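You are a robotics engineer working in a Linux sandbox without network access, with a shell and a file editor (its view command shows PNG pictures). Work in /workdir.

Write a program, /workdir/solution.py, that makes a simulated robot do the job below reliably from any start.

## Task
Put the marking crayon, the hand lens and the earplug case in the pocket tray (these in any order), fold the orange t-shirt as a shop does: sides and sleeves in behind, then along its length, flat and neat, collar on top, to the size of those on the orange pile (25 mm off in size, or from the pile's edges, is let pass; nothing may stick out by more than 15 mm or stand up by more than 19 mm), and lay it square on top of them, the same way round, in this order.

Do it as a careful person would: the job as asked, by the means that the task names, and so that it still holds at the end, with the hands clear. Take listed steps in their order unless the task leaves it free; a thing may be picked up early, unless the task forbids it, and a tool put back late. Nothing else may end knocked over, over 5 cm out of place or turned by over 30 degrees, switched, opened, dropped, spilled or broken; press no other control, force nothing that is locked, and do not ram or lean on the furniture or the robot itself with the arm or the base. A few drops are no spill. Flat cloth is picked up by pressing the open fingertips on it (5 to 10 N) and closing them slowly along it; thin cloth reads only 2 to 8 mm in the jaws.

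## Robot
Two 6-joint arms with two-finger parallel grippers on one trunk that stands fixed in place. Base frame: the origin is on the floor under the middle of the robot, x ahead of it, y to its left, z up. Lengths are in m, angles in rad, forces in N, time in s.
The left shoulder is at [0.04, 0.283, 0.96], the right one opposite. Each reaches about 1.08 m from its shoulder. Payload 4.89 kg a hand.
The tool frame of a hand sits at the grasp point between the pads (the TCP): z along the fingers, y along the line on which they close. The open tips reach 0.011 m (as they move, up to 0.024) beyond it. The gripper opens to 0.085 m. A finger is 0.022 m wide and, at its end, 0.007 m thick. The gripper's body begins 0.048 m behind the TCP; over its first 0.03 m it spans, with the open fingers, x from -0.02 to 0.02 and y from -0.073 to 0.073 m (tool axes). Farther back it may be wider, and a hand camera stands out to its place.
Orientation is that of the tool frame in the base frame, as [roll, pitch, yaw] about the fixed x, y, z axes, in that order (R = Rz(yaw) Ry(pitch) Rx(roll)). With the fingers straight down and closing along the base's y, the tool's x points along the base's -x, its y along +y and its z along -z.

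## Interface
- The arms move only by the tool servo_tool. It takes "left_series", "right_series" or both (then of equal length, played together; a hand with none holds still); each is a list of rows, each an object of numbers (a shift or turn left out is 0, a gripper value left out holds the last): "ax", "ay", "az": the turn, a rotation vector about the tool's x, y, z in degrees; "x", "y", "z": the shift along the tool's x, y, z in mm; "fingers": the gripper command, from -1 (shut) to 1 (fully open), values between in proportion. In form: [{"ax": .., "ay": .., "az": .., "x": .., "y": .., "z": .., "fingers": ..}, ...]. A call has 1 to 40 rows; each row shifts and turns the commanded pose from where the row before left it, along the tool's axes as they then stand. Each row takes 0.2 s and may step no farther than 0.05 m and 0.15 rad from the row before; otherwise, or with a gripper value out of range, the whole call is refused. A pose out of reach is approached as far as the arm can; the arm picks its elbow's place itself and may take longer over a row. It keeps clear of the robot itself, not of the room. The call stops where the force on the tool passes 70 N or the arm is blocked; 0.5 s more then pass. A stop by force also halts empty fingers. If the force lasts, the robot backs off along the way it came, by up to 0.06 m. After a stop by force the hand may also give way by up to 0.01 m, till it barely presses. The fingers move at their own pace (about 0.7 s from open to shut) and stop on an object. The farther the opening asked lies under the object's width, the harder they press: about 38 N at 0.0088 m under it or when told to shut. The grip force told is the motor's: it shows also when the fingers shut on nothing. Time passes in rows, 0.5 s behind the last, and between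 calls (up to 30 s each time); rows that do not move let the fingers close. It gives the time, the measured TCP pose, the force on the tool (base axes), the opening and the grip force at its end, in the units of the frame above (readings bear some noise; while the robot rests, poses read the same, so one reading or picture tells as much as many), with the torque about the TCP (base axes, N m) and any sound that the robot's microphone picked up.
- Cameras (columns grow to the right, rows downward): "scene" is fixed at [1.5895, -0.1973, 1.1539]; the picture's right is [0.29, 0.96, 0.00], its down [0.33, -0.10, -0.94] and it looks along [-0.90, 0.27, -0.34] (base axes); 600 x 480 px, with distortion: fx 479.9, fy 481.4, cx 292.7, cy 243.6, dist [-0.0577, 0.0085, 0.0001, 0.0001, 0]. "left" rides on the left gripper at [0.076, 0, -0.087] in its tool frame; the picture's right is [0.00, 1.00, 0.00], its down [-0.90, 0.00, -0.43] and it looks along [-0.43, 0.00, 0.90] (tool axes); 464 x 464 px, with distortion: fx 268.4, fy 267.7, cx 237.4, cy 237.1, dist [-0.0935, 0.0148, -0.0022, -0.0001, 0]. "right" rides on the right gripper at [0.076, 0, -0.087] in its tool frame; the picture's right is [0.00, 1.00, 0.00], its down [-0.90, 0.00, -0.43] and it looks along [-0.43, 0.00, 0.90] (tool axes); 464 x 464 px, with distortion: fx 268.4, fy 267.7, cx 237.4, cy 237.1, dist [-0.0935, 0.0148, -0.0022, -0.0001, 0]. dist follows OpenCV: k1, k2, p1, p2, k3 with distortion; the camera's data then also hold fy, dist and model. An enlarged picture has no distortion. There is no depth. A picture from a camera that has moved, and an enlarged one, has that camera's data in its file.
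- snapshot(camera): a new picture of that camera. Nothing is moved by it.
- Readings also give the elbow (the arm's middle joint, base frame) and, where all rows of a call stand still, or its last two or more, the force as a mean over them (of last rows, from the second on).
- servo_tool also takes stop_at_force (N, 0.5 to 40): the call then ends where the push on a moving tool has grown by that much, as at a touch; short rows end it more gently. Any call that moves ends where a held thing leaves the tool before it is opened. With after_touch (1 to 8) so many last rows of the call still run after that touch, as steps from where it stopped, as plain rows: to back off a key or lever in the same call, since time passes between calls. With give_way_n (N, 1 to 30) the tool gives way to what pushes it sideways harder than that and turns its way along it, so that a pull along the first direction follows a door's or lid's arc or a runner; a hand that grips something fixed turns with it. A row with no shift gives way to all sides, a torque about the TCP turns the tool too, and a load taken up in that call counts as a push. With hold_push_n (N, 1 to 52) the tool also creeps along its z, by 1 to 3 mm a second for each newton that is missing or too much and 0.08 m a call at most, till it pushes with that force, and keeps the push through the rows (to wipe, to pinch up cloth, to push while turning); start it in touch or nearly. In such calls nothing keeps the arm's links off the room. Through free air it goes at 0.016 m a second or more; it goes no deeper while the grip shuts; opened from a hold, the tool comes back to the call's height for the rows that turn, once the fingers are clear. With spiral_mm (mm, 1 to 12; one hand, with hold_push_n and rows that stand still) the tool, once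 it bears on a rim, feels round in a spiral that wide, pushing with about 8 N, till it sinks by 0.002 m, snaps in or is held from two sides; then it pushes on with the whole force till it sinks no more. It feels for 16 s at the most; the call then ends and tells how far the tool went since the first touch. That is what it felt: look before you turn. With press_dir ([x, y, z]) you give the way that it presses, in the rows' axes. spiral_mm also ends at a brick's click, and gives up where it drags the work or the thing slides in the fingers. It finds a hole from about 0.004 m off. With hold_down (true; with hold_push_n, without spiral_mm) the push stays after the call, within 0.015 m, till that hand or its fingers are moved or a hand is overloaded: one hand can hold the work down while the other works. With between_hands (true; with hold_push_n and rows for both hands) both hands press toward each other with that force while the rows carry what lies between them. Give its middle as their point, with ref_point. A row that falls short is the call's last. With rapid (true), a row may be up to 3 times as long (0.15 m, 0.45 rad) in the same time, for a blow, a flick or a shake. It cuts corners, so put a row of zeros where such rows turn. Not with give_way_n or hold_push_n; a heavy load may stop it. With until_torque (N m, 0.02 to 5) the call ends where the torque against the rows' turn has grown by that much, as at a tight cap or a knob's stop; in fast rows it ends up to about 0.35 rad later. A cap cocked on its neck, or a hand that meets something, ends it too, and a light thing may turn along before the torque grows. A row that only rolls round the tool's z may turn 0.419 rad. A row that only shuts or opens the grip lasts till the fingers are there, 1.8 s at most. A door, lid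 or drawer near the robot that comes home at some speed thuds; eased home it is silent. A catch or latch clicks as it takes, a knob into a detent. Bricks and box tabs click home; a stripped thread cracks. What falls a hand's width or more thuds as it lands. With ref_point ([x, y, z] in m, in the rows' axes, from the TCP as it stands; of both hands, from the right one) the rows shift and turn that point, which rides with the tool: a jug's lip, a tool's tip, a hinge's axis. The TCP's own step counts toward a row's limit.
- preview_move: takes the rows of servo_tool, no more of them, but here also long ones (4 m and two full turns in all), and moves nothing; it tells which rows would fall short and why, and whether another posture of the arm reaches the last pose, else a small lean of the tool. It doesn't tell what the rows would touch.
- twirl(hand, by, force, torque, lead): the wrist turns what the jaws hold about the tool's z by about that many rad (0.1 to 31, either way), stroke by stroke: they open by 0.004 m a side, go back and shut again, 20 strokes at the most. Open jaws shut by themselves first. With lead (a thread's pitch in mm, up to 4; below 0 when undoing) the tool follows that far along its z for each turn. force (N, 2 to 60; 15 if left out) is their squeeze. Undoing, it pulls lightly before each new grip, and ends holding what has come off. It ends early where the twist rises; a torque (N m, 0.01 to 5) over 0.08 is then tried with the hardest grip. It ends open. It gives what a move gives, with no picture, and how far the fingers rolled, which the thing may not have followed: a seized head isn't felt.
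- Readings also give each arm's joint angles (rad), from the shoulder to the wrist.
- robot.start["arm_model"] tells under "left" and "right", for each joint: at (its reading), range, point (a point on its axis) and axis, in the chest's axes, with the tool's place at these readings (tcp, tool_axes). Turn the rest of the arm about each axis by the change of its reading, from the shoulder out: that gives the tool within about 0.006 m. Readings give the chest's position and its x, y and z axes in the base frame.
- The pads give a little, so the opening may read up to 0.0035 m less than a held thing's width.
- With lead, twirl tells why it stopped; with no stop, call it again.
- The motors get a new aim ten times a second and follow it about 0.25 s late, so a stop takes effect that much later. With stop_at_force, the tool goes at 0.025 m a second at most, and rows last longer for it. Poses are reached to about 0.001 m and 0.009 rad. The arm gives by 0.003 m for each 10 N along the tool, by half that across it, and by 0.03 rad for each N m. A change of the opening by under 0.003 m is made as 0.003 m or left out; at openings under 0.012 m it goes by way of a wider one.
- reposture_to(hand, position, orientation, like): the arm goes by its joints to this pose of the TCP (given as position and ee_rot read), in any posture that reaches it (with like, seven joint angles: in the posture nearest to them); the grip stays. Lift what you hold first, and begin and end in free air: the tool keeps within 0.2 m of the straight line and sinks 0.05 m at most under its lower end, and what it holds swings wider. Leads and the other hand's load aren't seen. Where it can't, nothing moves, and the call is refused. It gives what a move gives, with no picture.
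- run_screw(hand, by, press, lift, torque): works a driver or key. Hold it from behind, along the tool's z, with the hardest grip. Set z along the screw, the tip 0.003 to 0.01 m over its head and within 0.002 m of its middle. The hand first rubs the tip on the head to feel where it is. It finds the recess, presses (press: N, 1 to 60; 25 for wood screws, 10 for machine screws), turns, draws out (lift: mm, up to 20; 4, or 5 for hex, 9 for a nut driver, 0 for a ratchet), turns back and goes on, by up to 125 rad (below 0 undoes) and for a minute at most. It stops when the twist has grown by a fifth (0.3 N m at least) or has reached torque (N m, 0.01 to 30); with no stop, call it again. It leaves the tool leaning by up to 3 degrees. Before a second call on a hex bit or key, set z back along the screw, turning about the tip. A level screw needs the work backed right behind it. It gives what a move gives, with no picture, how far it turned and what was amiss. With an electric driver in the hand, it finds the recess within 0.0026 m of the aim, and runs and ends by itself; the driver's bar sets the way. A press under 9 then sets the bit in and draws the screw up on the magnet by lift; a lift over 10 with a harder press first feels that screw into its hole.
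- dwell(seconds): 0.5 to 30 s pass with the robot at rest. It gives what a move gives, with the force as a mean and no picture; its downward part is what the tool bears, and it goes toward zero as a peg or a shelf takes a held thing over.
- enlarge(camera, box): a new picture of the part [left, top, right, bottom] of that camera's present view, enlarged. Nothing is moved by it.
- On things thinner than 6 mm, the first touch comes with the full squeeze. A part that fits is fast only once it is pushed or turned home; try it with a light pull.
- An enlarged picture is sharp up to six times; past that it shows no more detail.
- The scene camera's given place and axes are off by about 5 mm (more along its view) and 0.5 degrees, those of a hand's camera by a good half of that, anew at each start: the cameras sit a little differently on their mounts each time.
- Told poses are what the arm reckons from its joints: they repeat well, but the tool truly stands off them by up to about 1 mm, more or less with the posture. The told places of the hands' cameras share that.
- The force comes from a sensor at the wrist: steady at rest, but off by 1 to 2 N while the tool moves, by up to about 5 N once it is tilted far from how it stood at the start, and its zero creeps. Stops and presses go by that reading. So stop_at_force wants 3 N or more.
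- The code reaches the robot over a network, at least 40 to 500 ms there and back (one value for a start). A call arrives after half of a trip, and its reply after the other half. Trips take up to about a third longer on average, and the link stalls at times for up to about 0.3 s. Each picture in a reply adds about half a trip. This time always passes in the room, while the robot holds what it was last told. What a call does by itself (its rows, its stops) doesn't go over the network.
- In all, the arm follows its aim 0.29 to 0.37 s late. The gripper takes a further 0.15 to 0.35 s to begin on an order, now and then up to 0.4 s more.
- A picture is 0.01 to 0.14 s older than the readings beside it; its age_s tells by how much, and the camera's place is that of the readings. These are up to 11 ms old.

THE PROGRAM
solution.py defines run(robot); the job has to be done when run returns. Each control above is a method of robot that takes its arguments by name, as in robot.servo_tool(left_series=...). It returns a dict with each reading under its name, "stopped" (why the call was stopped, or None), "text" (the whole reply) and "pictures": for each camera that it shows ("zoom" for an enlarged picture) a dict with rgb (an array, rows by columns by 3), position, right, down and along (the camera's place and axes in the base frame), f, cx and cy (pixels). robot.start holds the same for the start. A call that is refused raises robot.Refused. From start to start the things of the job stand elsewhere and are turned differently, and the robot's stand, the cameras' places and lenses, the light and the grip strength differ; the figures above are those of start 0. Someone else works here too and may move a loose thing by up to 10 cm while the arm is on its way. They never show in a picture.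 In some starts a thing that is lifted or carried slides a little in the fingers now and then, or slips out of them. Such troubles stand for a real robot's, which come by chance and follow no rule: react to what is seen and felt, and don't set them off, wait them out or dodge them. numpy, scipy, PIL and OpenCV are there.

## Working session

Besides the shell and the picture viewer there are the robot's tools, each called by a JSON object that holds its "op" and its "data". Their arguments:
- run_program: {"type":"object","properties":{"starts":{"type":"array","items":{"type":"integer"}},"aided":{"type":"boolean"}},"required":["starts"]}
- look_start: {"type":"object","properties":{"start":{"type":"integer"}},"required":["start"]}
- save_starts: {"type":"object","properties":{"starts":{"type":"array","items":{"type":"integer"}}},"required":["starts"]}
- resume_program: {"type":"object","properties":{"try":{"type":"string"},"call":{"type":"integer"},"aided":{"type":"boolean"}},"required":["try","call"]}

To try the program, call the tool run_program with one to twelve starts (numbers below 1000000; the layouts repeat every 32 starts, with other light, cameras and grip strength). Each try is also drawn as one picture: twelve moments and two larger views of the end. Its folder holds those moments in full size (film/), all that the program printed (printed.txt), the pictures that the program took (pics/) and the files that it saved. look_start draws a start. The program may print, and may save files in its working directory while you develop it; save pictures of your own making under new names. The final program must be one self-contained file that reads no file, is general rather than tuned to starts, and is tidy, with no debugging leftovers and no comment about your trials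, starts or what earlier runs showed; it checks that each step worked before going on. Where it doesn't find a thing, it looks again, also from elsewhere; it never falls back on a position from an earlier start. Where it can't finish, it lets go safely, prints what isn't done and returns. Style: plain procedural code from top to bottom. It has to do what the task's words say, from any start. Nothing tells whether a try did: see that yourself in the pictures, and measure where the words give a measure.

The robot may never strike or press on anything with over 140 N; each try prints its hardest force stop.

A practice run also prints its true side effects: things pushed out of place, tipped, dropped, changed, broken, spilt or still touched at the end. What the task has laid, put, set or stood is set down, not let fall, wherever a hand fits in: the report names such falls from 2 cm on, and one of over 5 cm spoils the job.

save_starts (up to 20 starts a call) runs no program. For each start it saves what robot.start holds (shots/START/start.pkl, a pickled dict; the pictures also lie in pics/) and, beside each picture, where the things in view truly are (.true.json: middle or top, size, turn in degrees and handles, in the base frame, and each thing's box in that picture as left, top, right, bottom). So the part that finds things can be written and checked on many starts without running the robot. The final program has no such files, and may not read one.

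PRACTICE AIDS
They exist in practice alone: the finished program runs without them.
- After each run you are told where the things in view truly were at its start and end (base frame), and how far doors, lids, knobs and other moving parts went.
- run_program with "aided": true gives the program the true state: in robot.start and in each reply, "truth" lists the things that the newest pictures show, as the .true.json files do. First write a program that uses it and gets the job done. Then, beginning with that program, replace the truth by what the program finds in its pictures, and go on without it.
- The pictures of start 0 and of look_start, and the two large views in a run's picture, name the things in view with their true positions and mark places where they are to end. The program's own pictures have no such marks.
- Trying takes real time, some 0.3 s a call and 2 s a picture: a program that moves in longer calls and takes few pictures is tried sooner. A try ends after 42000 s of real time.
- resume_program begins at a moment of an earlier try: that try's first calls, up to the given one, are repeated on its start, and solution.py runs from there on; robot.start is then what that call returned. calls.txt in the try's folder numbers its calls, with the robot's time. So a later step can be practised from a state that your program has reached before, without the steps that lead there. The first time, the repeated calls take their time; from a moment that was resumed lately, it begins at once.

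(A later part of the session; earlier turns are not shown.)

```bash
cd /workdir; for s in 1154 1458 1488; do echo == $s; grep -n -E "items|close|picked|relay|slide|set down|FAIL|STOP|SHORT|places" runs/015_start$s/log.txt | cut -c1-260 | head -70; done
```

```text
== 1154
2:[8|2.2] places 0.584 {'centre': array([0.78820007, 0.44340002]), 'length': 0.22271237182617187, 'width': 0.1457916259765625, 'heading': -26.565048217773438} {'centre': array([ 0.78720886, -0.50568173]), 'length': 0.35868881225585936, 'width': 0.2790163269042
3:[19|5.8] items {'marking crayon': ([0.684, -0.239], -18), 'earplug case': ([0.8, -0.27], 24), 'hand lens': ([0.916, -0.163], 8)} [] 0.170834
4:[34|13.1] close left marking crayon {'centre': array([ 0.68462671, -0.24259695]), 'length': 0.09, 'width': 0.018, 'heading': -17.447189331054688} [  0.685  -0.243   0.768 -17.447   0.      0.   ]
5:[54|20.7] picked l [ 0.685 -0.243  0.782] F[-0.6, -0.5, 0.2] g18.9/21 | r [ 0.5   -0.597  1.08 ] F[-0.7, -0.2, 0.6] g85.3/0
7:[75|29.1] set down 0.772 l [0.734 0.471 0.772] F[-0.1, 0.5, 0.4] g18.9/22 | r [ 0.5   -0.597  1.08 ] F[-0.3, -0.3, 0.0] g85.3/0
8:[91|35.0] items {'earplug case': ([0.801, -0.27], 27), 'hand lens': ([0.916, -0.163], 8)} ['marking crayon'] 0.17951277
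9:[108|43.2] close right earplug case {'centre': array([ 0.80098669, -0.26919495]), 'length': 0.055, 'width': 0.038, 'heading': 23.96249008178711} [ 0.801 -0.269  0.766 23.962  0.     0.   ]
10:[139|50.7] picked l [0.504 0.6   1.079] F[-0.5, -0.4, 0.4] g84.9/0 | r [ 0.8   -0.269  0.781] F[-0.2, 0.3, -0.5] g38.1/24
11:[139|50.7] relay [ 0.634 -0.272] [  0.634  -0.272   0.766 -44.395   0.      0.   ]
12:[158|57.5] set down 0.766 l [0.504 0.6   1.079] F[-0.4, -0.3, 0.3] g84.9/0 | r [ 0.634 -0.272  0.766] F[0.3, -0.1, 1.4] g38.1/24
13:[173|62.4] items {'earplug case': ([0.634, -0.272], -45), 'hand lens': ([0.916, -0.163], 8)} ['marking crayon'] 0.17794965
14:[188|70.5] close left earplug case {'centre': array([ 0.6320188, -0.276418 ]), 'length': 0.055, 'width': 0.038, 'heading': -43.83086013793945} [  0.632  -0.276   0.766 -43.831   0.      0.   ]
15:[204|77.0] picked l [ 0.632 -0.276  0.781] F[-0.3, -1.0, -0.9] g38.1/20 | r [ 0.501 -0.598  1.079] F[-0.3, -0.1, 0.2] g84.9/0
17:[231|85.3] set down 0.77 l [0.789 0.442 0.771] F[0.3, -0.3, 0.6] g38.1/20 | r [ 0.501 -0.598  1.079] F[-0.4, 0.1, -0.3] g84.9/0
18:[244|90.0] items {'hand lens': ([0.916, -0.163], 8)} ['marking crayon', 'earplug case'] 0.16458696
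19:[260|98.2] close right hand lens None None
20:[268|101.7] items {'hand lens': ([0.725, 0.054], 52)} ['marking crayon', 'earplug case'] 0.083859846
21:[269|101.7] slide {'centre': array([0.72491809, 0.05381581]), 'heading': 52.0, 'length': 0.055, 'width': 0.025} [-0.038  0.032]
22:[346|117.1] items {'hand lens': ([0.762, 0.265], 76)} ['marking crayon', 'earplug case'] 0.07275253
23:[346|117.1] slide {'centre': array([0.76164541, 0.26453468]), 'heading': 76.0, 'length': 0.055, 'width': 0.025} [-0.047  0.017]
24:[416|131.5] items {'hand lens': ([0.724, 0.053], 56)} ['marking crayon', 'earplug case'] 0.07074293
25:[416|131.5] slide {'centre': array([0.72393453, 0.05307732]), 'heading': 56.0, 'length': 0.055, 'width': 0.025} [-0.038  0.032]
26:[542|146.9] items {'hand lens': None} ['marking crayon', 'earplug case'] 0.05224459
27:[554|150.6] items {'hand lens': ([0.908, -0.162], 0)} ['marking crayon', 'earplug case'] 0.17210275
28:[573|158.1] close right hand lens None None
29:[586|161.6] items {'hand lens': ([0.73, -0.166], -64)} ['marking crayon', 'earplug case'] 0.07459976
30:[587|161.6] slide {'centre': array([ 0.73010932, -0.16582171]), 'heading': -64.0, 'length': 0.055, 'width': 0.025} [-0.047 -0.017]
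31:[727|175.9] items {'hand lens': ([0.724, 0.055], 56)} ['marking crayon', 'earplug case'] 0.066123836
32:[727|175.9] slide {'centre': array([0.72393453, 0.05507732]), 'heading': 56.0, 'length': 0.055, 'width': 0.025} [-0.038  0.032]
33:[863|189.0] items {'hand lens': None} ['marking crayon', 'earplug case'] 0.051400203
34:[875|193.0] items {'hand lens': ([0.91, -0.164], 0)} ['marking crayon', 'earplug case'] 0.18137261
35:[892|200.4] close right hand lens None None
36:[904|203.7] items {'hand lens': ([0.723, 0.054], 52)} ['marking crayon', 'earplug case'] 0.09792394
37:[904|203.7] slide {'centre': array([0.72291809, 0.05381581]), 'heading': 52.0, 'length': 0.055, 'width': 0.025} [-0.038  0.032]
38:[1042|217.0] items {'hand lens': ([0.724, 0.055], 56)} ['marking crayon', 'earplug case'] 0.10296948
39:[1042|217.0] slide {'centre': array([0.72393453, 0.05507732]), 'heading': 56.0, 'length': 0.055, 'width': 0.025} [-0.038  0.032]
40:[1190|232.0] items {'hand lens': ([0.724, 0.057], 48)} ['marking crayon', 'earplug case'] 0.104571216
41:[1190|232.0] slide {'centre': array([0.72395565, 0.05662339]), 'heading': 48.0, 'length': 0.055, 'width': 0.025} [-0.038  0.032]
42:[1347|245.3] items {'hand lens': ([0.723, 0.054], 52)} ['marking crayon', 'earplug case'] 0.11289617
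43:[1348|245.3] slide {'centre': array([0.72291809, 0.05381581]), 'heading': 52.0, 'length': 0.055, 'width': 0.025} [-0.038  0.032]
44:[1490|258.6] items {'hand lens': ([0.724, 0.053], 56)} ['marking crayon', 'earplug case'] 0.10355145
45:[1491|258.6] slide {'centre': array([0.72393453, 0.05307732]), 'heading': 56.0, 'length': 0.055, 'width': 0.025} [-0.038  0.032]
46:[1627|273.1] items {'hand lens': ([0.723, 0.056], 52)} ['marking crayon', 'earplug case'] 0.09686109
47:[1627|273.1] slide {'centre': array([0.72291809, 0.05581581]), 'heading': 52.0, 'length': 0.055, 'width': 0.025} [-0.038  0.032]
48:[1768|287.8] items {'hand lens': ([0.723, 0.054], 52)} ['marking crayon', 'earplug case'] 0.09538844
49:[1768|287.8] slide {'centre': array([0.72291809, 0.05381581]), 'heading': 52.0, 'length': 0.055, 'width': 0.025} [-0.038  0.032]
50:[1942|302.7] items {'hand lens': ([0.724, 0.055], 56)} ['marking crayon', 'earplug case'] 0.09691945
51:[1942|302.7] slide {'centre': array([0.72393453, 0.05507732]), 'heading': 56.0, 'length': 0.055, 'width': 0.025} [-0.038  0.032]
52:[2072|318.2] items {'hand lens': ([0.723, 0.054], 52)} ['marking crayon', 'earplug case'] 0.09517438
53:[2072|318.2] slide {'centre': array([0.72291809, 0.05381581]), 'heading': 52.0, 'length': 0.055, 'width': 0.025} [-0.038  0.032]
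54:[2153|330.6] FAIL not all of the small things could be put in the tray l [0.501 0.598 1.08 ] F[-0.2, -1.3, -0.5] g85.3/0 | r [0.723 0.054 0.772] F[-0.1, 0.2, -0.9] g0.0/19
== 1458
2:[9|2.2] places 0.63 {'centre': array([0.86043237, 0.28661041]), 'length': 0.22486216735839842, 'width': 0.14415020751953125, 'heading': 28.123737335205078} {'centre': array([ 0.861, -0.676]), 'length': 0.358, 'width': 0.288, 'heading': 0.0}
3:[22|5.1] items {'marking crayon': ([0.731, -0.414], 41), 'earplug case': ([0.835, -0.444], 28), 'hand lens': ([0.969, -0.437], -68)} [] 0.19084689
4:[36|11.4] close right marking crayon {'centre': array([ 0.73570868, -0.41566815]), 'length': 0.09, 'width': 0.018, 'heading': 41.46770095825195} [ 0.736 -0.416  0.768 41.468  0.     0.   ]
5:[49|17.2] picked l [0.5   0.598 1.079] F[0.1, 0.8, 0.9] g85.3/0 | r [ 0.735 -0.416  0.782] F[0.0, -0.3, -0.4] g18.7/39
6:[49|17.2] relay [ 0.68  -0.232] [  0.68   -0.232   0.768 -40.095   0.      0.   ]
7:[68|23.8] set down 0.768 l [0.5   0.598 1.079] F[-0.7, 0.2, 0.7] g85.3/0 | r [ 0.68  -0.232  0.767] F[-0.1, 0.4, 0.7] g18.5/37
8:[85|29.1] items {'marking crayon': ([0.676, -0.237], -40), 'earplug case': ([0.835, -0.445], 28), 'hand lens': ([0.969, -0.437], -68)} [] 0.19168383
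9:[97|35.0] close left marking crayon {'centre': array([ 0.67823645, -0.23330801]), 'length': 0.09, 'width': 0.018, 'heading': -40.36453628540039} [  0.678  -0.233   0.768 -40.365   0.      0.   ]
10:[108|39.9] picked l [ 0.678 -0.234  0.768] F[-0.4, -0.1, 0.9] g8.3/0 | r [ 0.5  -0.6   1.08] F[0.2, 0.1, -0.3] g85.3/0
11:[121|44.9] items {'marking crayon': ([0.689, -0.165], -39), 'earplug case': ([0.836, -0.445], 30), 'hand lens': ([0.97, -0.437], -72)} [] 0.18702245
12:[132|49.5] close left marking crayon {'centre': array([ 0.6935    , -0.16450005]), 'length': 0.09, 'width': 0.018, 'heading': -38.65980529785156} [  0.694  -0.165   0.768 -38.66    0.      0.   ]
13:[146|55.4] picked l [ 0.694 -0.164  0.783] F[-0.2, 0.3, -0.1] g18.7/39 | r [ 0.499 -0.599  1.081] F[-0.1, -0.1, 0.1] g85.3/0
15:[165|61.7] set down 0.772 l [0.806 0.256 0.772] F[-0.6, 1.0, 1.2] g18.7/40 | r [ 0.499 -0.599  1.081] F[0.0, -0.1, 0.4] g85.3/0
16:[178|66.9] items {'earplug case': ([0.835, -0.444], 29), 'hand lens': ([0.969, -0.437], -68)} ['marking crayon'] 0.18898281
17:[192|72.6] close right earplug case {'centre': array([ 0.83920648, -0.44587766]), 'length': 0.055, 'width': 0.038, 'heading': 28.442928314208984} [ 0.839 -0.446  0.766 28.443  0.     0.   ]
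18:[207|79.0] picked l [0.5   0.601 1.08 ] F[-0.7, -0.4, 0.6] g85.3/0 | r [ 0.839 -0.446  0.782] F[-0.1, 0.3, 0.0] g38.0/44
19:[207|79.0] relay [ 0.68  -0.232] [  0.68   -0.232   0.766 -40.095   0.      0.   ]
20:[223|85.3] set down 0.766 l [0.5   0.601 1.08 ] F[-0.6, 0.3, 0.4] g85.3/0 | r [ 0.68  -0.232  0.767] F[0.0, 0.4, 1.0] g38.0/43
21:[241|91.1] items {'earplug case': ([0.678, -0.233], -42), 'hand lens': ([0.969, -0.437], -68)} ['marking crayon'] 0.18965724
22:[253|95.7] close left earplug case {'centre': array([ 0.67958917, -0.23231137]), 'length': 0.055, 'width': 0.038, 'heading': -40.10087966918945} [  0.68   -0.232   0.766 -40.101   0.      0.   ]
23:[271|102.8] picked l [ 0.68  -0.233  0.781] F[-0.4, -0.1, -0.5] g38.0/43 | r [ 0.5   -0.601  1.081] F[-0.4, 0.3, 0.0] g85.3/0
25:[294|109.7] set down 0.77 l [0.86  0.286 0.77 ] F[-0.6, 0.0, 0.4] g38.0/43 | r [ 0.501 -0.6    1.081] F[-0.3, 0.2, 0.3] g85.3/0
26:[308|115.0] items {'hand lens': ([0.969, -0.437], -68)} ['marking crayon', 'earplug case'] 0.18622611
27:[323|122.2] close right hand lens {'centre': array([ 0.97069478, -0.43819167]), 'heading': -72.0, 'length': 0.055, 'width': 0.025} [  0.971  -0.438   0.767 -72.      0.      0.   ]
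28:[339|129.3] picked l [0.5  0.6  1.08] F[-0.4, -0.3, 0.9] g85.3/0 | r [ 0.971 -0.438  0.781] F[-0.4, 0.6, -0.5] g22.4/26
29:[339|129.3] relay [ 0.68  -0.232] [  0.68   -0.232   0.767 -40.095   0.      0.   ]
30:[361|135.3] set down 0.767 l [0.5  0.6  1.08] F[-0.4, 0.0, 0.8] g85.3/0 | r [ 0.68  -0.231  0.766] F[0.1, 0.2, 0.3] g22.4/26
31:[373|140.2] items {'hand lens': ([0.676, -0.228], -40)} ['marking crayon', 'earplug case'] 0.1966876
32:[383|145.8] close left hand lens {'centre': array([ 0.6794224 , -0.23185965]), 'heading': -40.0, 'length': 0.055, 'width': 0.025} [  0.679  -0.232   0.767 -40.      0.      0.   ]
33:[397|152.1] picked l [ 0.68  -0.231  0.782] F[-0.6, 0.1, -0.3] g22.4/0 | r [ 0.501 -0.598  1.08 ] F[-0.2, 0.3, 0.0] g84.8/0
34:[410|157.0] items {'hand lens': ([0.756, -0.096], 64)} ['marking crayon', 'earplug case'] 0.064775795
35:[411|157.0] slide {'centre': array([ 0.75610932, -0.09617829]), 'heading': 64.0, 'length': 0.055, 'width': 0.025} [-0.047  0.017]
36:[505|172.2] items {'hand lens': ([0.755, -0.096], 60)} ['marking crayon', 'earplug case'] 0.067972906
37:[505|172.2] slide {'centre': array([ 0.755     , -0.09558846]), 'heading': 60.0, 'length': 0.055, 'width': 0.025} [-0.047  0.017]
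38:[649|186.8] items {'hand lens': ([0.757, -0.094], 60)} ['marking crayon', 'earplug case'] 0.06198901
39:[649|186.8] slide {'centre': array([ 0.757     , -0.09358846]), 'heading': 60.0, 'length': 0.055, 'width': 0.025} [-0.047  0.017]
40:[778|200.0] items {'hand lens': ([0.755, -0.096], 60)} ['marking crayon', 'earplug case'] 0.07234979
41:[779|200.0] slide {'centre': array([ 0.755     , -0.09558846]), 'heading': 60.0, 'length': 0.055, 'width': 0.025} [-0.047  0.017]
42:[919|215.6] items {'hand lens': ([0.756, -0.096], 64)} ['marking crayon', 'earplug case'] 0.06912464
43:[919|215.6] slide {'centre': array([ 0.75610932, -0.09617829]), 'heading': 64.0, 'length': 0.055, 'width': 0.025} [-0.047  0.017]
44:[1065|231.6] items {'hand lens': ([0.756, -0.096], 64)} ['marking crayon', 'earplug case'] 0.07380301
45:[1066|231.6] slide {'centre': array([ 0.75610932, -0.09617829]), 'heading': 64.0, 'length': 0.055, 'width': 0.025} [-0.047  0.017]
46:[1227|247.1] items {'hand lens': ([0.755, -0.096], 60)} ['marking crayon', 'earplug case'] 0.07299426
47:[1227|247.1] slide {'centre': array([ 0.755     , -0.09558846]), 'heading': 60.0, 'length': 0.055, 'width': 0.025} [-0.047  0.017]
48:[1381|260.2] items {'hand lens': ([0.757, -0.094], 60)} ['marking crayon', 'earplug case'] 0.0686285
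49:[1381|260.2] slide {'centre': array([ 0.757     , -0.09358846]), 'heading': 60.0, 'length': 0.055, 'width': 0.025} [-0.047  0.017]
50:[1528|275.3] items {'hand lens': ([0.757, -0.096], 60)} ['marking crayon', 'earplug case'] 0.07458171
51:[1529|275.3] slide {'centre': array([ 0.757     , -0.09558846]), 'heading': 60.0, 'length': 0.055, 'width': 0.025} [-0.047  0.017]
52:[1659|289.6] items {'hand lens': ([0.755, -0.096], 60)} ['marking crayon', 'earplug case'] 0.061784204
53:[1659|289.6] slide {'centre': array([ 0.755     , -0.09558846]), 'heading': 60.0, 'length': 0.055, 'width': 0.025} [-0.047  0.017]
54:[1796|304.9] items {'hand lens': ([0.756, -0.096], 64)} ['marking crayon', 'earplug case'] 0.06744208
55:[1796|304.9] slide {'centre': array([ 0.75610932, -0.09617829]), 'heading': 64.0, 'length': 0.055, 'width': 0.025} [-0.047  0.017]
56:[1951|318.3] items {'hand lens': ([0.757, -0.096], 60)} ['marking crayon', 'earplug case'] 0.05761336
57:[1951|318.3] slide {'centre': array([ 0.757     , -0.09558846]), 'heading': 60.0, 'length': 0.055, 'width': 0.025} [-0.047  0.017]
58:[2080|333.5] items {'hand lens': ([0.756, -0.096], 64)} ['marking crayon', 'earplug case'] 0.07483025
59:[2081|333.5] slide {'centre': array([ 0.75610932, -0.09617829]), 'heading': 64.0, 'length': 0.055, 'width': 0.025} [-0.047  0.017]
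60:[2218|348.6] items {'hand lens': ([0.755, -0.096], 60)} ['marking crayon', 'earplug case'] 0.07048238
61:[2218|348.6] slide {'centre': array([ 0.755     , -0.09558846]), 'heading': 60.0, 'length': 0.055, 'width': 0.025} [-0.047  0.017]
62:[2366|363.3] items {'hand lens': ([0.757, -0.094], 60)} ['marking crayon', 'earplug case'] 0.0630523
63:[2367|363.3] slide {'centre': array([ 0.757     , -0.09358846]), 'heading': 60.0, 'length': 0.055, 'width': 0.025} [-0.047  0.017]
64:[2443|373.6] FAIL not all of the small things could be put in the tray l [0.503 0.6   1.08 ] F[-1.3, 0.2, 0.8] g85.3/0 | r [ 0.757 -0.093  0.772] F[-0.5, 0.8, 0.7] g0.0/35
== 1488
2:[9|2.6] places 0.584 {'centre': array([0.72162372, 0.25823761]), 'length': 0.22209230041503905, 'width': 0.14368336486816408, 'heading': -5.710594177246094} {'centre': array([ 0.85754871, -0.64472363]), 'length': 0.36807211303710935, 'width': 0.2897752380371
3:[23|7.1] items {'marking crayon': ([0.723, -0.415], 55), 'earplug case': ([0.867, -0.433], 0), 'hand lens': ([0.951, -0.378], 88)} [] 0.18059735
4:[40|16.2] close right marking crayon {'centre': array([ 0.72556793, -0.4122326 ]), 'length': 0.09, 'width': 0.018, 'heading': 55.491477966308594} [ 0.726 -0.412  0.768 55.491  0.     0.   ]
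5:[59|25.4] picked l [0.502 0.599 1.078] F[0.6, -0.4, 0.1] g85.3/0 | r [ 0.725 -0.413  0.782] F[0.0, -0.3, 0.0] g18.9/36
6:[59|25.4] relay [ 0.634 -0.272] [  0.634  -0.272   0.768 -44.395   0.      0.   ]
7:[85|33.3] set down 0.768 l [0.502 0.599 1.078] F[0.7, 0.2, -0.1] g85.3/0 | r [ 0.635 -0.271  0.768] F[-0.3, -0.8, 1.3] g18.9/36
8:[100|39.2] items {'marking crayon': ([0.63, -0.273], -45), 'earplug case': ([0.866, -0.432], -4), 'hand lens': ([0.949, -0.378], 88)} [] 0.17938247
9:[114|46.7] close left marking crayon {'centre': array([ 0.63517975, -0.27178027]), 'length': 0.09, 'width': 0.018, 'heading': -44.325965881347656} [  0.635  -0.272   0.768 -44.326   0.      0.   ]
10:[132|55.8] picked l [ 0.635 -0.272  0.782] F[0.1, 0.0, -0.9] g18.9/40 | r [ 0.5   -0.599  1.08 ] F[-0.2, -0.1, -0.1] g85.3/0
12:[160|65.1] set down 0.772 l [0.661 0.264 0.772] F[0.6, -0.2, 0.2] g18.9/39 | r [ 0.5   -0.599  1.079] F[0.2, -0.5, 0.3] g85.3/0
13:[178|70.8] items {'earplug case': ([0.866, -0.432], -5), 'hand lens': ([0.951, -0.378], 88)} ['marking crayon'] 0.18019667
14:[197|80.7] close right earplug case {'centre': array([ 0.86675726, -0.43227417]), 'length': 0.055, 'width': 0.038, 'heading': -4.763648986816406} [ 0.867 -0.432  0.766 -4.764  0.     0.   ]
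15:[215|88.9] picked l [0.502 0.6   1.079] F[0.1, -0.3, -0.2] g85.3/0 | r [ 0.867 -0.433  0.78 ] F[-0.3, 0.6, 0.4] g38.0/44
16:[215|88.9] relay [ 0.634 -0.272] [  0.634  -0.272   0.766 -44.395   0.      0.   ]
17:[233|95.7] set down 0.766 l [0.502 0.6   1.079] F[0.5, 0.1, -0.4] g85.3/0 | r [ 0.634 -0.272  0.766] F[-0.9, 0.1, 1.3] g38.0/44
18:[255|102.5] items {'earplug case': ([0.632, -0.272], -45), 'hand lens': ([0.951, -0.378], 88)} ['marking crayon'] 0.17745383
19:[268|109.2] close left earplug case {'centre': array([ 0.63500006, -0.27150009]), 'length': 0.055, 'width': 0.038, 'heading': -45.0} [  0.635  -0.272   0.766 -45.      0.      0.   ]
20:[286|117.5] picked l [ 0.635 -0.272  0.78 ] F[0.8, -0.4, -0.8] g38.0/43 | r [ 0.5  -0.6   1.08] F[0.0, -0.2, 0.2] g85.3/0
22:[310|126.8] set down 0.77 l [0.723 0.257 0.77 ] F[0.7, 0.2, 1.9] g38.0/43 | r [ 0.5  -0.6   1.08] F[-0.5, -0.9, -0.1] g85.3/0
23:[326|133.4] items {'hand lens': ([0.95, -0.38], 84)} ['marking crayon', 'earplug case'] 0.17210446
24:[344|142.8] close right hand lens {'centre': array([ 0.9494903 , -0.37289043]), 'heading': 88.0, 'length': 0.055, 'width': 0.025} [ 0.949 -0.373  0.767 88.     0.     0.   ]
25:[360|151.2] picked l [0.5   0.598 1.078] F[0.4, -0.1, 0.5] g85.3/0 | r [ 0.949 -0.373  0.782] F[-0.3, -0.2, -0.5] g23.5/43
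26:[360|151.2] relay [ 0.634 -0.272] [  0.634  -0.272   0.767 -44.395   0.      0.   ]
27:[381|160.2] set down 0.767 l [0.5   0.598 1.078] F[0.3, 0.4, -0.1] g85.3/0 | r [ 0.634 -0.272  0.768] F[-0.9, -0.4, 0.8] g23.5/42
28:[403|167.0] items {'hand lens': ([0.685, -0.07], 60)} ['marking crayon', 'earplug case'] 0.109948754
29:[403|167.0] slide {'centre': array([ 0.685     , -0.06958846]), 'heading': 60.0, 'length': 0.055, 'width': 0.025} [-0.047  0.017]
30:[496|182.3] items {'hand lens': ([0.685, -0.068], 60)} ['marking crayon', 'earplug case'] 0.085550964
31:[496|182.3] slide {'centre': array([ 0.685     , -0.06758846]), 'heading': 60.0, 'length': 0.055, 'width': 0.025} [-0.047  0.017]
32:[638|197.8] items {'hand lens': ([0.685, -0.066], 60)} ['marking crayon', 'earplug case'] 0.081074245
33:[638|197.8] slide {'centre': array([ 0.685     , -0.06558846]), 'heading': 60.0, 'length': 0.055, 'width': 0.025} [-0.047  0.017]
34:[774|213.0] items {'hand lens': ([0.685, -0.068], 60)} ['marking crayon', 'earplug case'] 0.091354884
35:[775|213.0] slide {'centre': array([ 0.685     , -0.06758846]), 'heading': 60.0, 'length': 0.055, 'width': 0.025} [-0.047  0.017]
36:[944|229.7] items {'hand lens': ([0.684, -0.065], 56)} ['marking crayon', 'earplug case'] 0.08720527
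37:[944|229.7] slide {'centre': array([ 0.68393453, -0.06492268]), 'heading': 56.0, 'length': 0.055, 'width': 0.025} [-0.047  0.017]
38:[1080|243.2] items {'hand lens': ([0.684, -0.065], 56)} ['marking crayon', 'earplug case'] 0.083879486
39:[1080|243.2] slide {'centre': array([ 0.68393453, -0.06492268]), 'heading': 56.0, 'length': 0.055, 'width': 0.025} [-0.047  0.017]
40:[1216|257.8] items {'hand lens': ([0.684, -0.065], 56)} ['marking crayon', 'earplug case'] 0.07866734
41:[1216|257.8] slide {'centre': array([ 0.68393453, -0.06492268]), 'heading': 56.0, 'length': 0.055, 'width': 0.025} [-0.047  0.017]
42:[1364|271.0] items {'hand lens': ([0.684, -0.065], 56)} ['marking crayon', 'earplug case'] 0.084913194
43:[1365|271.0] slide {'centre': array([ 0.68393453, -0.06492268]), 'heading': 56.0, 'length': 0.055, 'width': 0.025} [-0.047  0.017]
44:[1506|286.9] items {'hand lens': ([0.685, -0.066], 60)} ['marking crayon', 'earplug case'] 0.06970392
45:[1506|286.9] slide {'centre': array([ 0.685     , -0.06558846]), 'heading': 60.0, 'length': 0.055, 'width': 0.025} [-0.047  0.017]
46:[1638|302.8] items {'hand lens': ([0.684, -0.065], 56)} ['marking crayon', 'earplug case'] 0.073903516
47:[1638|302.8] slide {'centre': array([ 0.68393453, -0.06492268]), 'heading': 56.0, 'length': 0.055, 'width': 0.025} [-0.047  0.017]
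48:[1775|318.6] items {'hand lens': ([0.684, -0.065], 56)} ['marking crayon', 'earplug case'] 0.06944519
49:[1775|318.6] slide {'centre': array([ 0.68393453, -0.06492268]), 'heading': 56.0, 'length': 0.055, 'width': 0.025} [-0.047  0.017]
50:[1916|333.0] items {'hand lens': ([0.684, -0.065], 56)} ['marking crayon', 'earplug case'] 0.07941999
51:[1917|333.0] slide {'centre': array([ 0.68393453, -0.06492268]), 'heading': 56.0, 'length': 0.055, 'width': 0.025} [-0.047  0.017]
52:[2051|348.9] items {'hand lens': ([0.684, -0.065], 56)} ['marking crayon', 'earplug case'] 0.076333195
53:[2051|348.9] slide {'centre': array([ 0.68393453, -0.06492268]), 'heading': 56.0, 'length': 0.055, 'width': 0.025} [-0.047  0.017]
54:[2199|363.5] items {'hand lens': ([0.684, -0.068], 64)} ['marking crayon', 'earplug case'] 0.07036708
55:[2199|363.5] slide {'centre': array([ 0.68410932, -0.06817829]), 'heading': 64.0, 'length': 0.055, 'width': 0.025} [-0.047  0.017]
56:[2379|379.8] items {'hand lens': ([0.684, -0.065], 56)} ['marking crayon', 'earplug case'] 0.07299116
57:[2380|379.8] slide {'centre': array([ 0.68393453, -0.06492268]), 'heading': 56.0, 'length': 0.055, 'width': 0.025} [-0.047  0.017]
58:[2519|394.1] items {'hand lens': ([0.684, -0.068], 64)} ['marking crayon', 'earplug case'] 0.069456786
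59:[2519|394.1] slide {'centre': array([ 0.68410932, -0.06817829]), 'heading': 64.0, 'length': 0.055, 'width': 0.025} [-0.047  0.017]
60:[2673|409.0] items {'hand lens': ([0.699, 0.156], -80)} ['marking crayon', 'earplug case'] 0.07341043
61:[2673|409.0] slide {'centre': array([0.69912567, 0.15627346]), 'heading': -80.0, 'length': 0.055, 'width': 0.025} [-0.047 -0.017]
62:[2771|421.0] FAIL not all of the small things could be put in the tray l [0.699 0.156 0.773] F[0.1, -0.1, 0.9] g0.0/34 | r [ 0.5  -0.6   1.08] F[0.3, -0.4, 0.1] g85.3/0
99:[5156|532.4] FAIL the shirt could not be folded l [0.499 0.6   1.08 ] F[0.0, 0.1, 0.1] g85.3/0 | r [ 0.655 -0.121  1.219] F[-1.0, -0.5, -0.8] g85.3/0
```

```bash
cd /workdir; ls dev tmp | head -150; ls runs/015_start1154 | head -60
```

```text
dev:
big.py
build.py
caps.py
decide.py
fake.py
heapfit.py
lib0.py
m.py
sheet.py
stack.py
tv.py
tv2.py
view.py

tmp:
a.png
b.png
exp007.py
f.png
f1.txt
f101.png
f2.txt
f301.png
fake_start0
fake_start1
fake_start10
fake_start101
fake_start11
fake_start111
fake_start1154
fake_start1187
fake_start12
fake_start1220
fake_start123
fake_start1253
fake_start1287
fake_start13
fake_start132
fake_start1321
fake_start1354
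fake_start1387
fake_start14
fake_start1420
fake_start144
fake_start1458
fake_start1488
fake_start15
fake_start1532
fake_start156
fake_start16
fake_start165
fake_start17
fake_start177
fake_start18
fake_start189
fake_start19
fake_start198
fake_start2
fake_start20
fake_start21
fake_start210
fake_start22
fake_start222
fake_start23
fake_start231
fake_start24
fake_start243
fake_start25
fake_start255
fake_start256
fake_start26
fake_start264
fake_start27
fake_start276
fake_start28
fake_start288
fake_start29
fake_start297
fake_start3
fake_start30
fake_start309
fake_start31
fake_start32
fake_start33
fake_start330
fake_start342
fake_start363
fake_start375
fake_start4
fake_start45
fake_start5
fake_start57
fake_start6
fake_start64
fake_start66
fake_start7
fake_start78
fake_start8
fake_start9
fake_start90
fake_start96
fake_start99
lens.pk
log.txt
m.png
m2.png
mont.py
o.png
o1.png
o2.png
s.png
s1.png
s2.png
scene0.png
scene1.png
scene2.png
scene3.png
src_013
src_014
src_015
t.py
t10.py
t11.py
t12.py
t2.py
t3.py
t4.py
t5.py
t6.py
t7.py
t8.py
t9.py
x.png
A.png
B.png
C.png
D.png
E.png
H.png
P.png
calls.txt
film
film.png
log.txt
p001__left.pkl
p002__right.pkl
p003_I_left.pkl
p004_I_right.pkl
p005_I_left.pkl
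p006_I_left.pkl
p007_I_left.pkl
p008_I_right.pkl
p009_I_right.pkl
p010_I_left.pkl
p011_I_right.pkl
p012_I_left.pkl
p013_I_left.pkl
p014_I_left.pkl
p015_I_right.pkl
p016_I_right.pkl
p017_I_left.pkl
p018_I_right.pkl
p019_I_left.pkl
p020_I_right.pkl
p021_I_left.pkl
p022_I_right.pkl
p023_I_left.pkl
p024_I_right.pkl
p025_I_left.pkl
p026_I_right.pkl
p027_I_right.pkl
p028_I_left.pkl
p029_I_right.pkl
p030_I_left.pkl
p031_I_right.pkl
p032_I_left.pkl
p033_I_right.pkl
p034_I_left.pkl
p035_I_right.pkl
p036_I_right.pkl
p037_I_left.pkl
p038_I_right.pkl
p039_I_left.pkl
p040_I_right.pkl
p041_I_left.pkl
p042_I_right.pkl
p043_I_left.pkl
p044_I_right.pkl
p045_I_left.pkl
p046_I_right.pkl
p047_I_left.pkl
p048_I_right.pkl
p049_I_left.pkl
```

```bash
cd /workdir; cat > tmp/t13.py <<'E'
import pickle,glob,sys
for s in (1154,1458,1488):
    print('==',s)
    last=None
    for f in sorted(glob.glob(f'runs/015_start{s}/p0[0-4]*.pkl')):
        pic,tr=pickle.load(open(f,'rb'))
        l=[t for t in (tr or []) if t['name']=='hand lens']
        print(f.split('/')[-1], pic['position'].round(2) if hasattr(pic['position'],'round') else pic['position'], [(t.get('middle'),t.get('turn',t.get('turned'))) for t in l])
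E
python3 tmp/t13.py | awk 'NR%1==0' | cut -c1-150 | grep -v "^$" | awk '/==/{n=0} {n++; if(n==1|| (n>14 && n<34)) print}'; cat dev/m.py dev/sheet.py
```

```text
== 1154
p014_I_left.pkl [0.57 0.26 1.29] [(None, None)]
p015_I_right.pkl [ 0.57 -0.24  1.29] [(None, None)]
p016_I_right.pkl [ 0.84 -0.17  0.95] [(None, None)]
p017_I_left.pkl [0.63 0.11 1.29] [(None, None)]
p018_I_right.pkl [ 0.63 -0.38  1.29] [(None, None)]
p019_I_left.pkl [0.62 0.11 1.29] [(None, None)]
p020_I_right.pkl [ 0.63 -0.39  1.29] [(None, None)]
p021_I_left.pkl [0.63 0.11 1.29] [(None, None)]
p022_I_right.pkl [ 0.63 -0.39  1.29] [(None, None)]
p023_I_left.pkl [0.63 0.11 1.29] [(None, None)]
p024_I_right.pkl [ 0.63 -0.39  1.29] [(None, None)]
p025_I_left.pkl [0.63 0.41 1.29] [(None, None)]
p026_I_right.pkl [ 0.63 -0.09  1.29] [(None, None)]
p027_I_right.pkl [ 0.83 -0.16  0.95] [(None, None)]
p028_I_left.pkl [0.53 0.01 1.29] [(None, None)]
p029_I_right.pkl [ 0.53 -0.48  1.29] [(None, None)]
p030_I_left.pkl [0.53 0.01 1.28] [(None, None)]
p031_I_right.pkl [ 0.53 -0.49  1.29] [(None, None)]
p032_I_left.pkl [0.53 0.01 1.28] [(None, None)]
== 1458
p014_I_right.pkl [ 0.57 -0.39  1.29] [(None, None)]
p015_I_right.pkl [ 0.77 -0.48  0.95] [(None, None)]
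p016_I_left.pkl [0.57 0.11 1.29] [(None, None)]
p017_I_right.pkl [ 0.57 -0.39  1.29] [(None, None)]
p018_I_left.pkl [ 0.62 -0.18  0.95] [(None, None)]
p019_I_left.pkl [0.83 0.35 0.94] [(None, None)]
p020_I_left.pkl [0.57 0.11 1.29] [(None, None)]
p021_I_right.pkl [ 0.57 -0.39  1.29] [(None, None)]
p022_I_right.pkl [ 0.94 -0.37  0.95] [(None, None)]
p023_I_left.pkl [0.57 0.1  1.28] [(None, None)]
p024_I_right.pkl [ 0.57 -0.39  1.29] [(None, None)]
p025_I_left.pkl [ 0.62 -0.18  0.95] [(None, None)]
p026_I_left.pkl [ 0.63 -0.05  1.29] [(None, None)]
p027_I_right.pkl [ 0.63 -0.54  1.29] [(None, None)]
p028_I_left.pkl [ 0.63 -0.04  1.29] [(None, None)]
p029_I_right.pkl [ 0.62 -0.55  1.29] [(None, None)]
p030_I_left.pkl [ 0.63 -0.05  1.29] [(None, None)]
p031_I_right.pkl [ 0.63 -0.54  1.29] [(None, None)]
p032_I_left.pkl [ 0.63 -0.04  1.29] [(None, None)]
== 1488
p014_I_right.pkl [ 0.57 -0.42  1.29] [(None, None)]
p015_I_left.pkl [ 0.58 -0.22  0.95] [(None, None)]
p016_I_left.pkl [0.71 0.18 0.94] [(None, None)]
p017_I_left.pkl [0.57 0.08 1.29] [(None, None)]
p018_I_right.pkl [ 0.57 -0.42  1.29] [(None, None)]
p019_I_right.pkl [ 0.94 -0.46  0.95] [(None, None)]
p020_I_left.pkl [0.57 0.08 1.29] [(None, None)]
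p021_I_right.pkl [ 0.57 -0.42  1.29] [(None, None)]
p022_I_left.pkl [0.57 0.08 1.29] [(None, None)]
p023_I_right.pkl [ 0.57 -0.42  1.29] [(None, None)]
p024_I_left.pkl [0.57 0.08 1.29] [(None, None)]
p025_I_right.pkl [ 0.57 -0.42  1.29] [(None, None)]
p026_I_left.pkl [0.57 0.08 1.29] [(None, None)]
p027_I_right.pkl [ 0.57 -0.42  1.29] [(None, None)]
p028_I_left.pkl [0.57 0.08 1.29] [(None, None)]
p029_I_right.pkl [ 0.57 -0.42  1.29] [(None, None)]
p030_I_left.pkl [0.57 0.08 1.29] [(None, None)]
p031_I_right.pkl [ 0.57 -0.42  1.29] [(None, None)]
p032_I_left.pkl [0.56 0.08 1.29] [(None, None)]
import sys, cv2, numpy as np
# usage: m.py out cols height files...
out, cols, H = sys.argv[1], int(sys.argv[2]), int(sys.argv[3])
ims=[]
for f in sys.argv[4:]:
    im=cv2.imread(f); s=H/im.shape[0]
    im=cv2.resize(im,None,fx=s,fy=s,interpolation=cv2.INTER_AREA if s<1 else cv2.INTER_CUBIC)
    p=f.split('/'); lab=(p[1]+' ' if len(p)>2 else '')+p[-1][:-4]
    cv2.putText(im,lab,(3,14),0,0.45,(0,0,0),3); cv2.putText(im,lab,(3,14),0,0.45,(0,255,255),1); ims.append(im)
rows=[np.hstack([i[:H] if i.shape[0]>=H else cv2.copyMakeBorder(i,0,H-i.shape[0],0,0,0) for i in ims[k:k+cols]]) for k in range(0,len(ims),cols)]
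W=max(r.shape[1] for r in rows)
cv2.imwrite(out,np.vstack([cv2.copyMakeBorder(r,0,0,0,W-r.shape[1],0) for r in rows]))
"""python3 dev/sheet.py RUN out.png tag1,tag2,... [starts] [H] [cols]: rows=starts, cols=tags (png = ortho, else scene pkl)"""
import sys,glob,pickle,cv2,numpy as np,os
run,out,tags=sys.argv[1:4]; tags=tags.split(',')
ds=sorted(glob.glob(f'/workdir/runs/{run}_start*'),key=lambda d:int(d.split('start')[-1]))
if len(sys.argv)>4 and sys.argv[4]!='all': ds=[f'/workdir/runs/{run}_start{s}' for s in sys.argv[4].split(',')]
H=int(sys.argv[5]) if len(sys.argv)>5 else 200
cols=int(sys.argv[6]) if len(sys.argv)>6 else len(tags)
W=int(H*1.4); cells=[]
for d in ds:
    yt=0.38
    try:
        import re
        l=[l for l in open(d+'/log.txt') if ' places ' in l][0]
        yt=float(re.findall(r'array\(\[\s*([-\d.]+)\s*,\s*([-\d.]+)',l)[0][1])
    except Exception: pass
    for t in tags:
        im=np.zeros((H,W,3),np.uint8)
        if os.path.exists(f'{d}/{t}.png'):
            a=cv2.imread(f'{d}/{t}.png')
            if a.shape[:2]==(380,950):
                yc=0.0
                if t[0] in 'EF':
                    m=cv2.inRange(cv2.cvtColor(a,cv2.COLOR_BGR2HSV),(2,110,40),(17,255,255))>0
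                    if m.any(): yc=np.median(np.nonzero(m)[1])*0.002-1.0
                c=int(np.clip((yc+1.0)/0.002,217,950-217))
                a=a[25:335,c-217:c+217]
            im=cv2.resize(a,(W,H),interpolation=cv2.INTER_AREA if H<310 else cv2.INTER_CUBIC)
        else:
            fs=sorted(glob.glob(f'{d}/p*_{t}_scene.pkl'))
            if fs:
                pic=pickle.load(open(fs[-1],'rb'))[0]
                q=np.array([0.72,0.0,0.88])-pic['position']; z=q@pic['along']
                u,v=pic['cx']+pic['f']*(q@pic['right'])/z,pic['cy']+pic['f']*(q@pic['down'])/z
                big=any(k in t for k in ('hang','lift','over'))
                hh=min(235,int(pic['f']*(0.36 if big else 0.27)/z))
                if big: v-=hh*0.3
                a=cv2.getRectSubPix(np.ascontiguousarray(pic['rgb'][:,:,::-1]),(int(hh*2.8),2*hh),(float(u),float(v)))
                im=cv2.resize(a,(W,H),interpolation=cv2.INTER_AREA if H<2*hh else cv2.INTER_CUBIC)
        cv2.putText(im,d.split('start')[-1]+' '+t,(3,13),0,0.45,(0,0,0),3); cv2.putText(im,d.split('start')[-1]+' '+t,(3,13),0,0.45,(0,255,255),1)
        cells.append(im)
while len(cells)%cols: cells.append(cells[0]*0)
cv2.imwrite(out,np.vstack([np.hstack(cells[i:i+cols]) for i in range(0,len(cells),cols)]))
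```

```bash
cd /workdir; cat > tmp/t13.py <<'E'
import pickle,glob,sys,cv2,numpy as np
def L(s,n):
    f=glob.glob(f'runs/015_start{s}/p{n:03d}_*.pkl')[0]
    return pickle.load(open(f,'rb'))
print([t for t in L(1154,16)[1] if t['name']=='hand lens'])
ims=[]
for s,n in ((1154,16),(1154,27),(1154,18),(1458,25),(1458,27),(1488,21)):
    pic,tr=L(s,n)
    l=[t for t in tr if t['name']=='hand lens']
    print(s,n,l)
    im=np.ascontiguousarray(pic['rgb'][...,::-1])
    cv2.putText(im,f'{s} {n}',(3,14),0,.5,(0,255,255),1)
    ims.append(im)
cv2.imwrite('tmp/s.png',np.vstack([np.hstack(ims[:3]),np.hstack(ims[3:])]))
for s in (1154,1458,1488):
    last=None
    for f in sorted(glob.glob(f'runs/015_start{s}/p*.pkl')):
        pic,tr=pickle.load(open(f,'rb'))
        l=[t for t in (tr or []) if t['name']=='hand lens']
        k=str([ {a:b for a,b in t.items() if a not in('box','name','size')} for t in l])
        if k!=last: print(s,f.split('/')[-1],k[:200])
        last=k
E
python3 tmp/t13.py | cut -c1-300 | head -60
```

```text
[{'name': 'hand lens', 'centre': [0.913, -0.162, 0.749], 'size': [0.025, 0.055, 0.018], 'yaw': -80.0, 'tilt': 0, 'foot_top_z': [0.74, 0.758]}]
1154 16 [{'name': 'hand lens', 'centre': [0.913, -0.162, 0.749], 'size': [0.025, 0.055, 0.018], 'yaw': -80.0, 'tilt': 0, 'foot_top_z': [0.74, 0.758]}]
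1154 27 [{'name': 'hand lens', 'centre': [0.913, -0.162, 0.749], 'size': [0.025, 0.055, 0.018], 'yaw': -80.0, 'tilt': 0, 'foot_top_z': [0.74, 0.758]}]
1154 18 [{'name': 'hand lens', 'centre': [0.913, -0.162, 0.749], 'size': [0.025, 0.055, 0.018], 'yaw': -80.0, 'tilt': 0, 'foot_top_z': [0.74, 0.758]}]
1458 25 [{'name': 'hand lens', 'centre': [0.679, -0.232, 0.749], 'size': [0.025, 0.055, 0.018], 'yaw': 50.0, 'tilt': 0, 'foot_top_z': [0.74, 0.758]}]
1458 27 [{'name': 'hand lens', 'centre': [0.687, -0.238, 0.749], 'size': [0.025, 0.055, 0.018], 'yaw': 50.0, 'tilt': 0, 'foot_top_z': [0.74, 0.758]}]
1488 21 [{'name': 'hand lens', 'centre': [0.633, -0.271, 0.749], 'size': [0.025, 0.055, 0.018], 'yaw': 46.0, 'tilt': 0, 'foot_top_z': [0.74, 0.758]}]
1154 p001__left.pkl [{'centre': [0.913, -0.162, 0.749], 'yaw': -80.0, 'tilt': 0, 'foot_top_z': [0.74, 0.758]}]
1154 p061_A_right.pkl [{'centre': [1.052, -0.147, 0.749], 'yaw': 0.0, 'tilt': 0, 'foot_top_z': [0.74, 0.758]}]
1154 p064_B_right.pkl [{'centre': [1.088, -0.147, 0.749], 'yaw': -5.0, 'tilt': 0, 'foot_top_z': [0.74, 0.758]}]
1458 p001__left.pkl [{'centre': [0.973, -0.438, 0.749], 'yaw': 19.0, 'tilt': 0, 'foot_top_z': [0.74, 0.758]}]
1458 p023_I_left.pkl [{'centre': [0.679, -0.232, 0.749], 'yaw': 50.0, 'tilt': 0, 'foot_top_z': [0.74, 0.758]}]
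1458 p026_I_left.pkl [{'centre': [0.687, -0.238, 0.749], 'yaw': 50.0, 'tilt': 0, 'foot_top_z': [0.74, 0.758]}]
1458 p063_A_scene.pkl []
1458 p064_Bhang_scene.pkl [{'centre': [0.687, -0.238, 0.749], 'yaw': 50.0, 'tilt': 0, 'foot_top_z': [0.74, 0.758]}]
1458 p066_B_scene.pkl []
1458 p070_Dlift_scene.pkl [{'centre': [0.687, -0.238, 0.749], 'yaw': 50.0, 'tilt': 0, 'foot_top_z': [0.74, 0.758]}]
1458 p076_E_right.pkl [{'centre': [0.682, -0.207, 0.749], 'yaw': 90.0, 'tilt': 0, 'foot_top_z': [0.74, 0.758]}]
1458 p081_Elaid_scene.pkl [{'centre': [0.682, -0.206, 0.749], 'yaw': 90.0, 'tilt': 0, 'foot_top_z': [0.74, 0.758]}]
1458 p088_F_right.pkl [{'centre': [0.726, -0.369, 0.749], 'yaw': 167.0, 'tilt': 0, 'foot_top_z': [0.74, 0.758]}]
1488 p001__left.pkl [{'centre': [0.946, -0.374, 0.749], 'yaw': 179.0, 'tilt': 0, 'foot_top_z': [0.74, 0.758]}]
1488 p020_I_left.pkl [{'centre': [0.633, -0.271, 0.749], 'yaw': 46.0, 'tilt': 0, 'foot_top_z': [0.74, 0.758]}]
1488 p059_A_right.pkl [{'centre': [0.674, -0.253, 0.749], 'yaw': 71.0, 'tilt': 0, 'foot_top_z': [0.74, 0.758]}]
1488 p063_B_scene.pkl []
```

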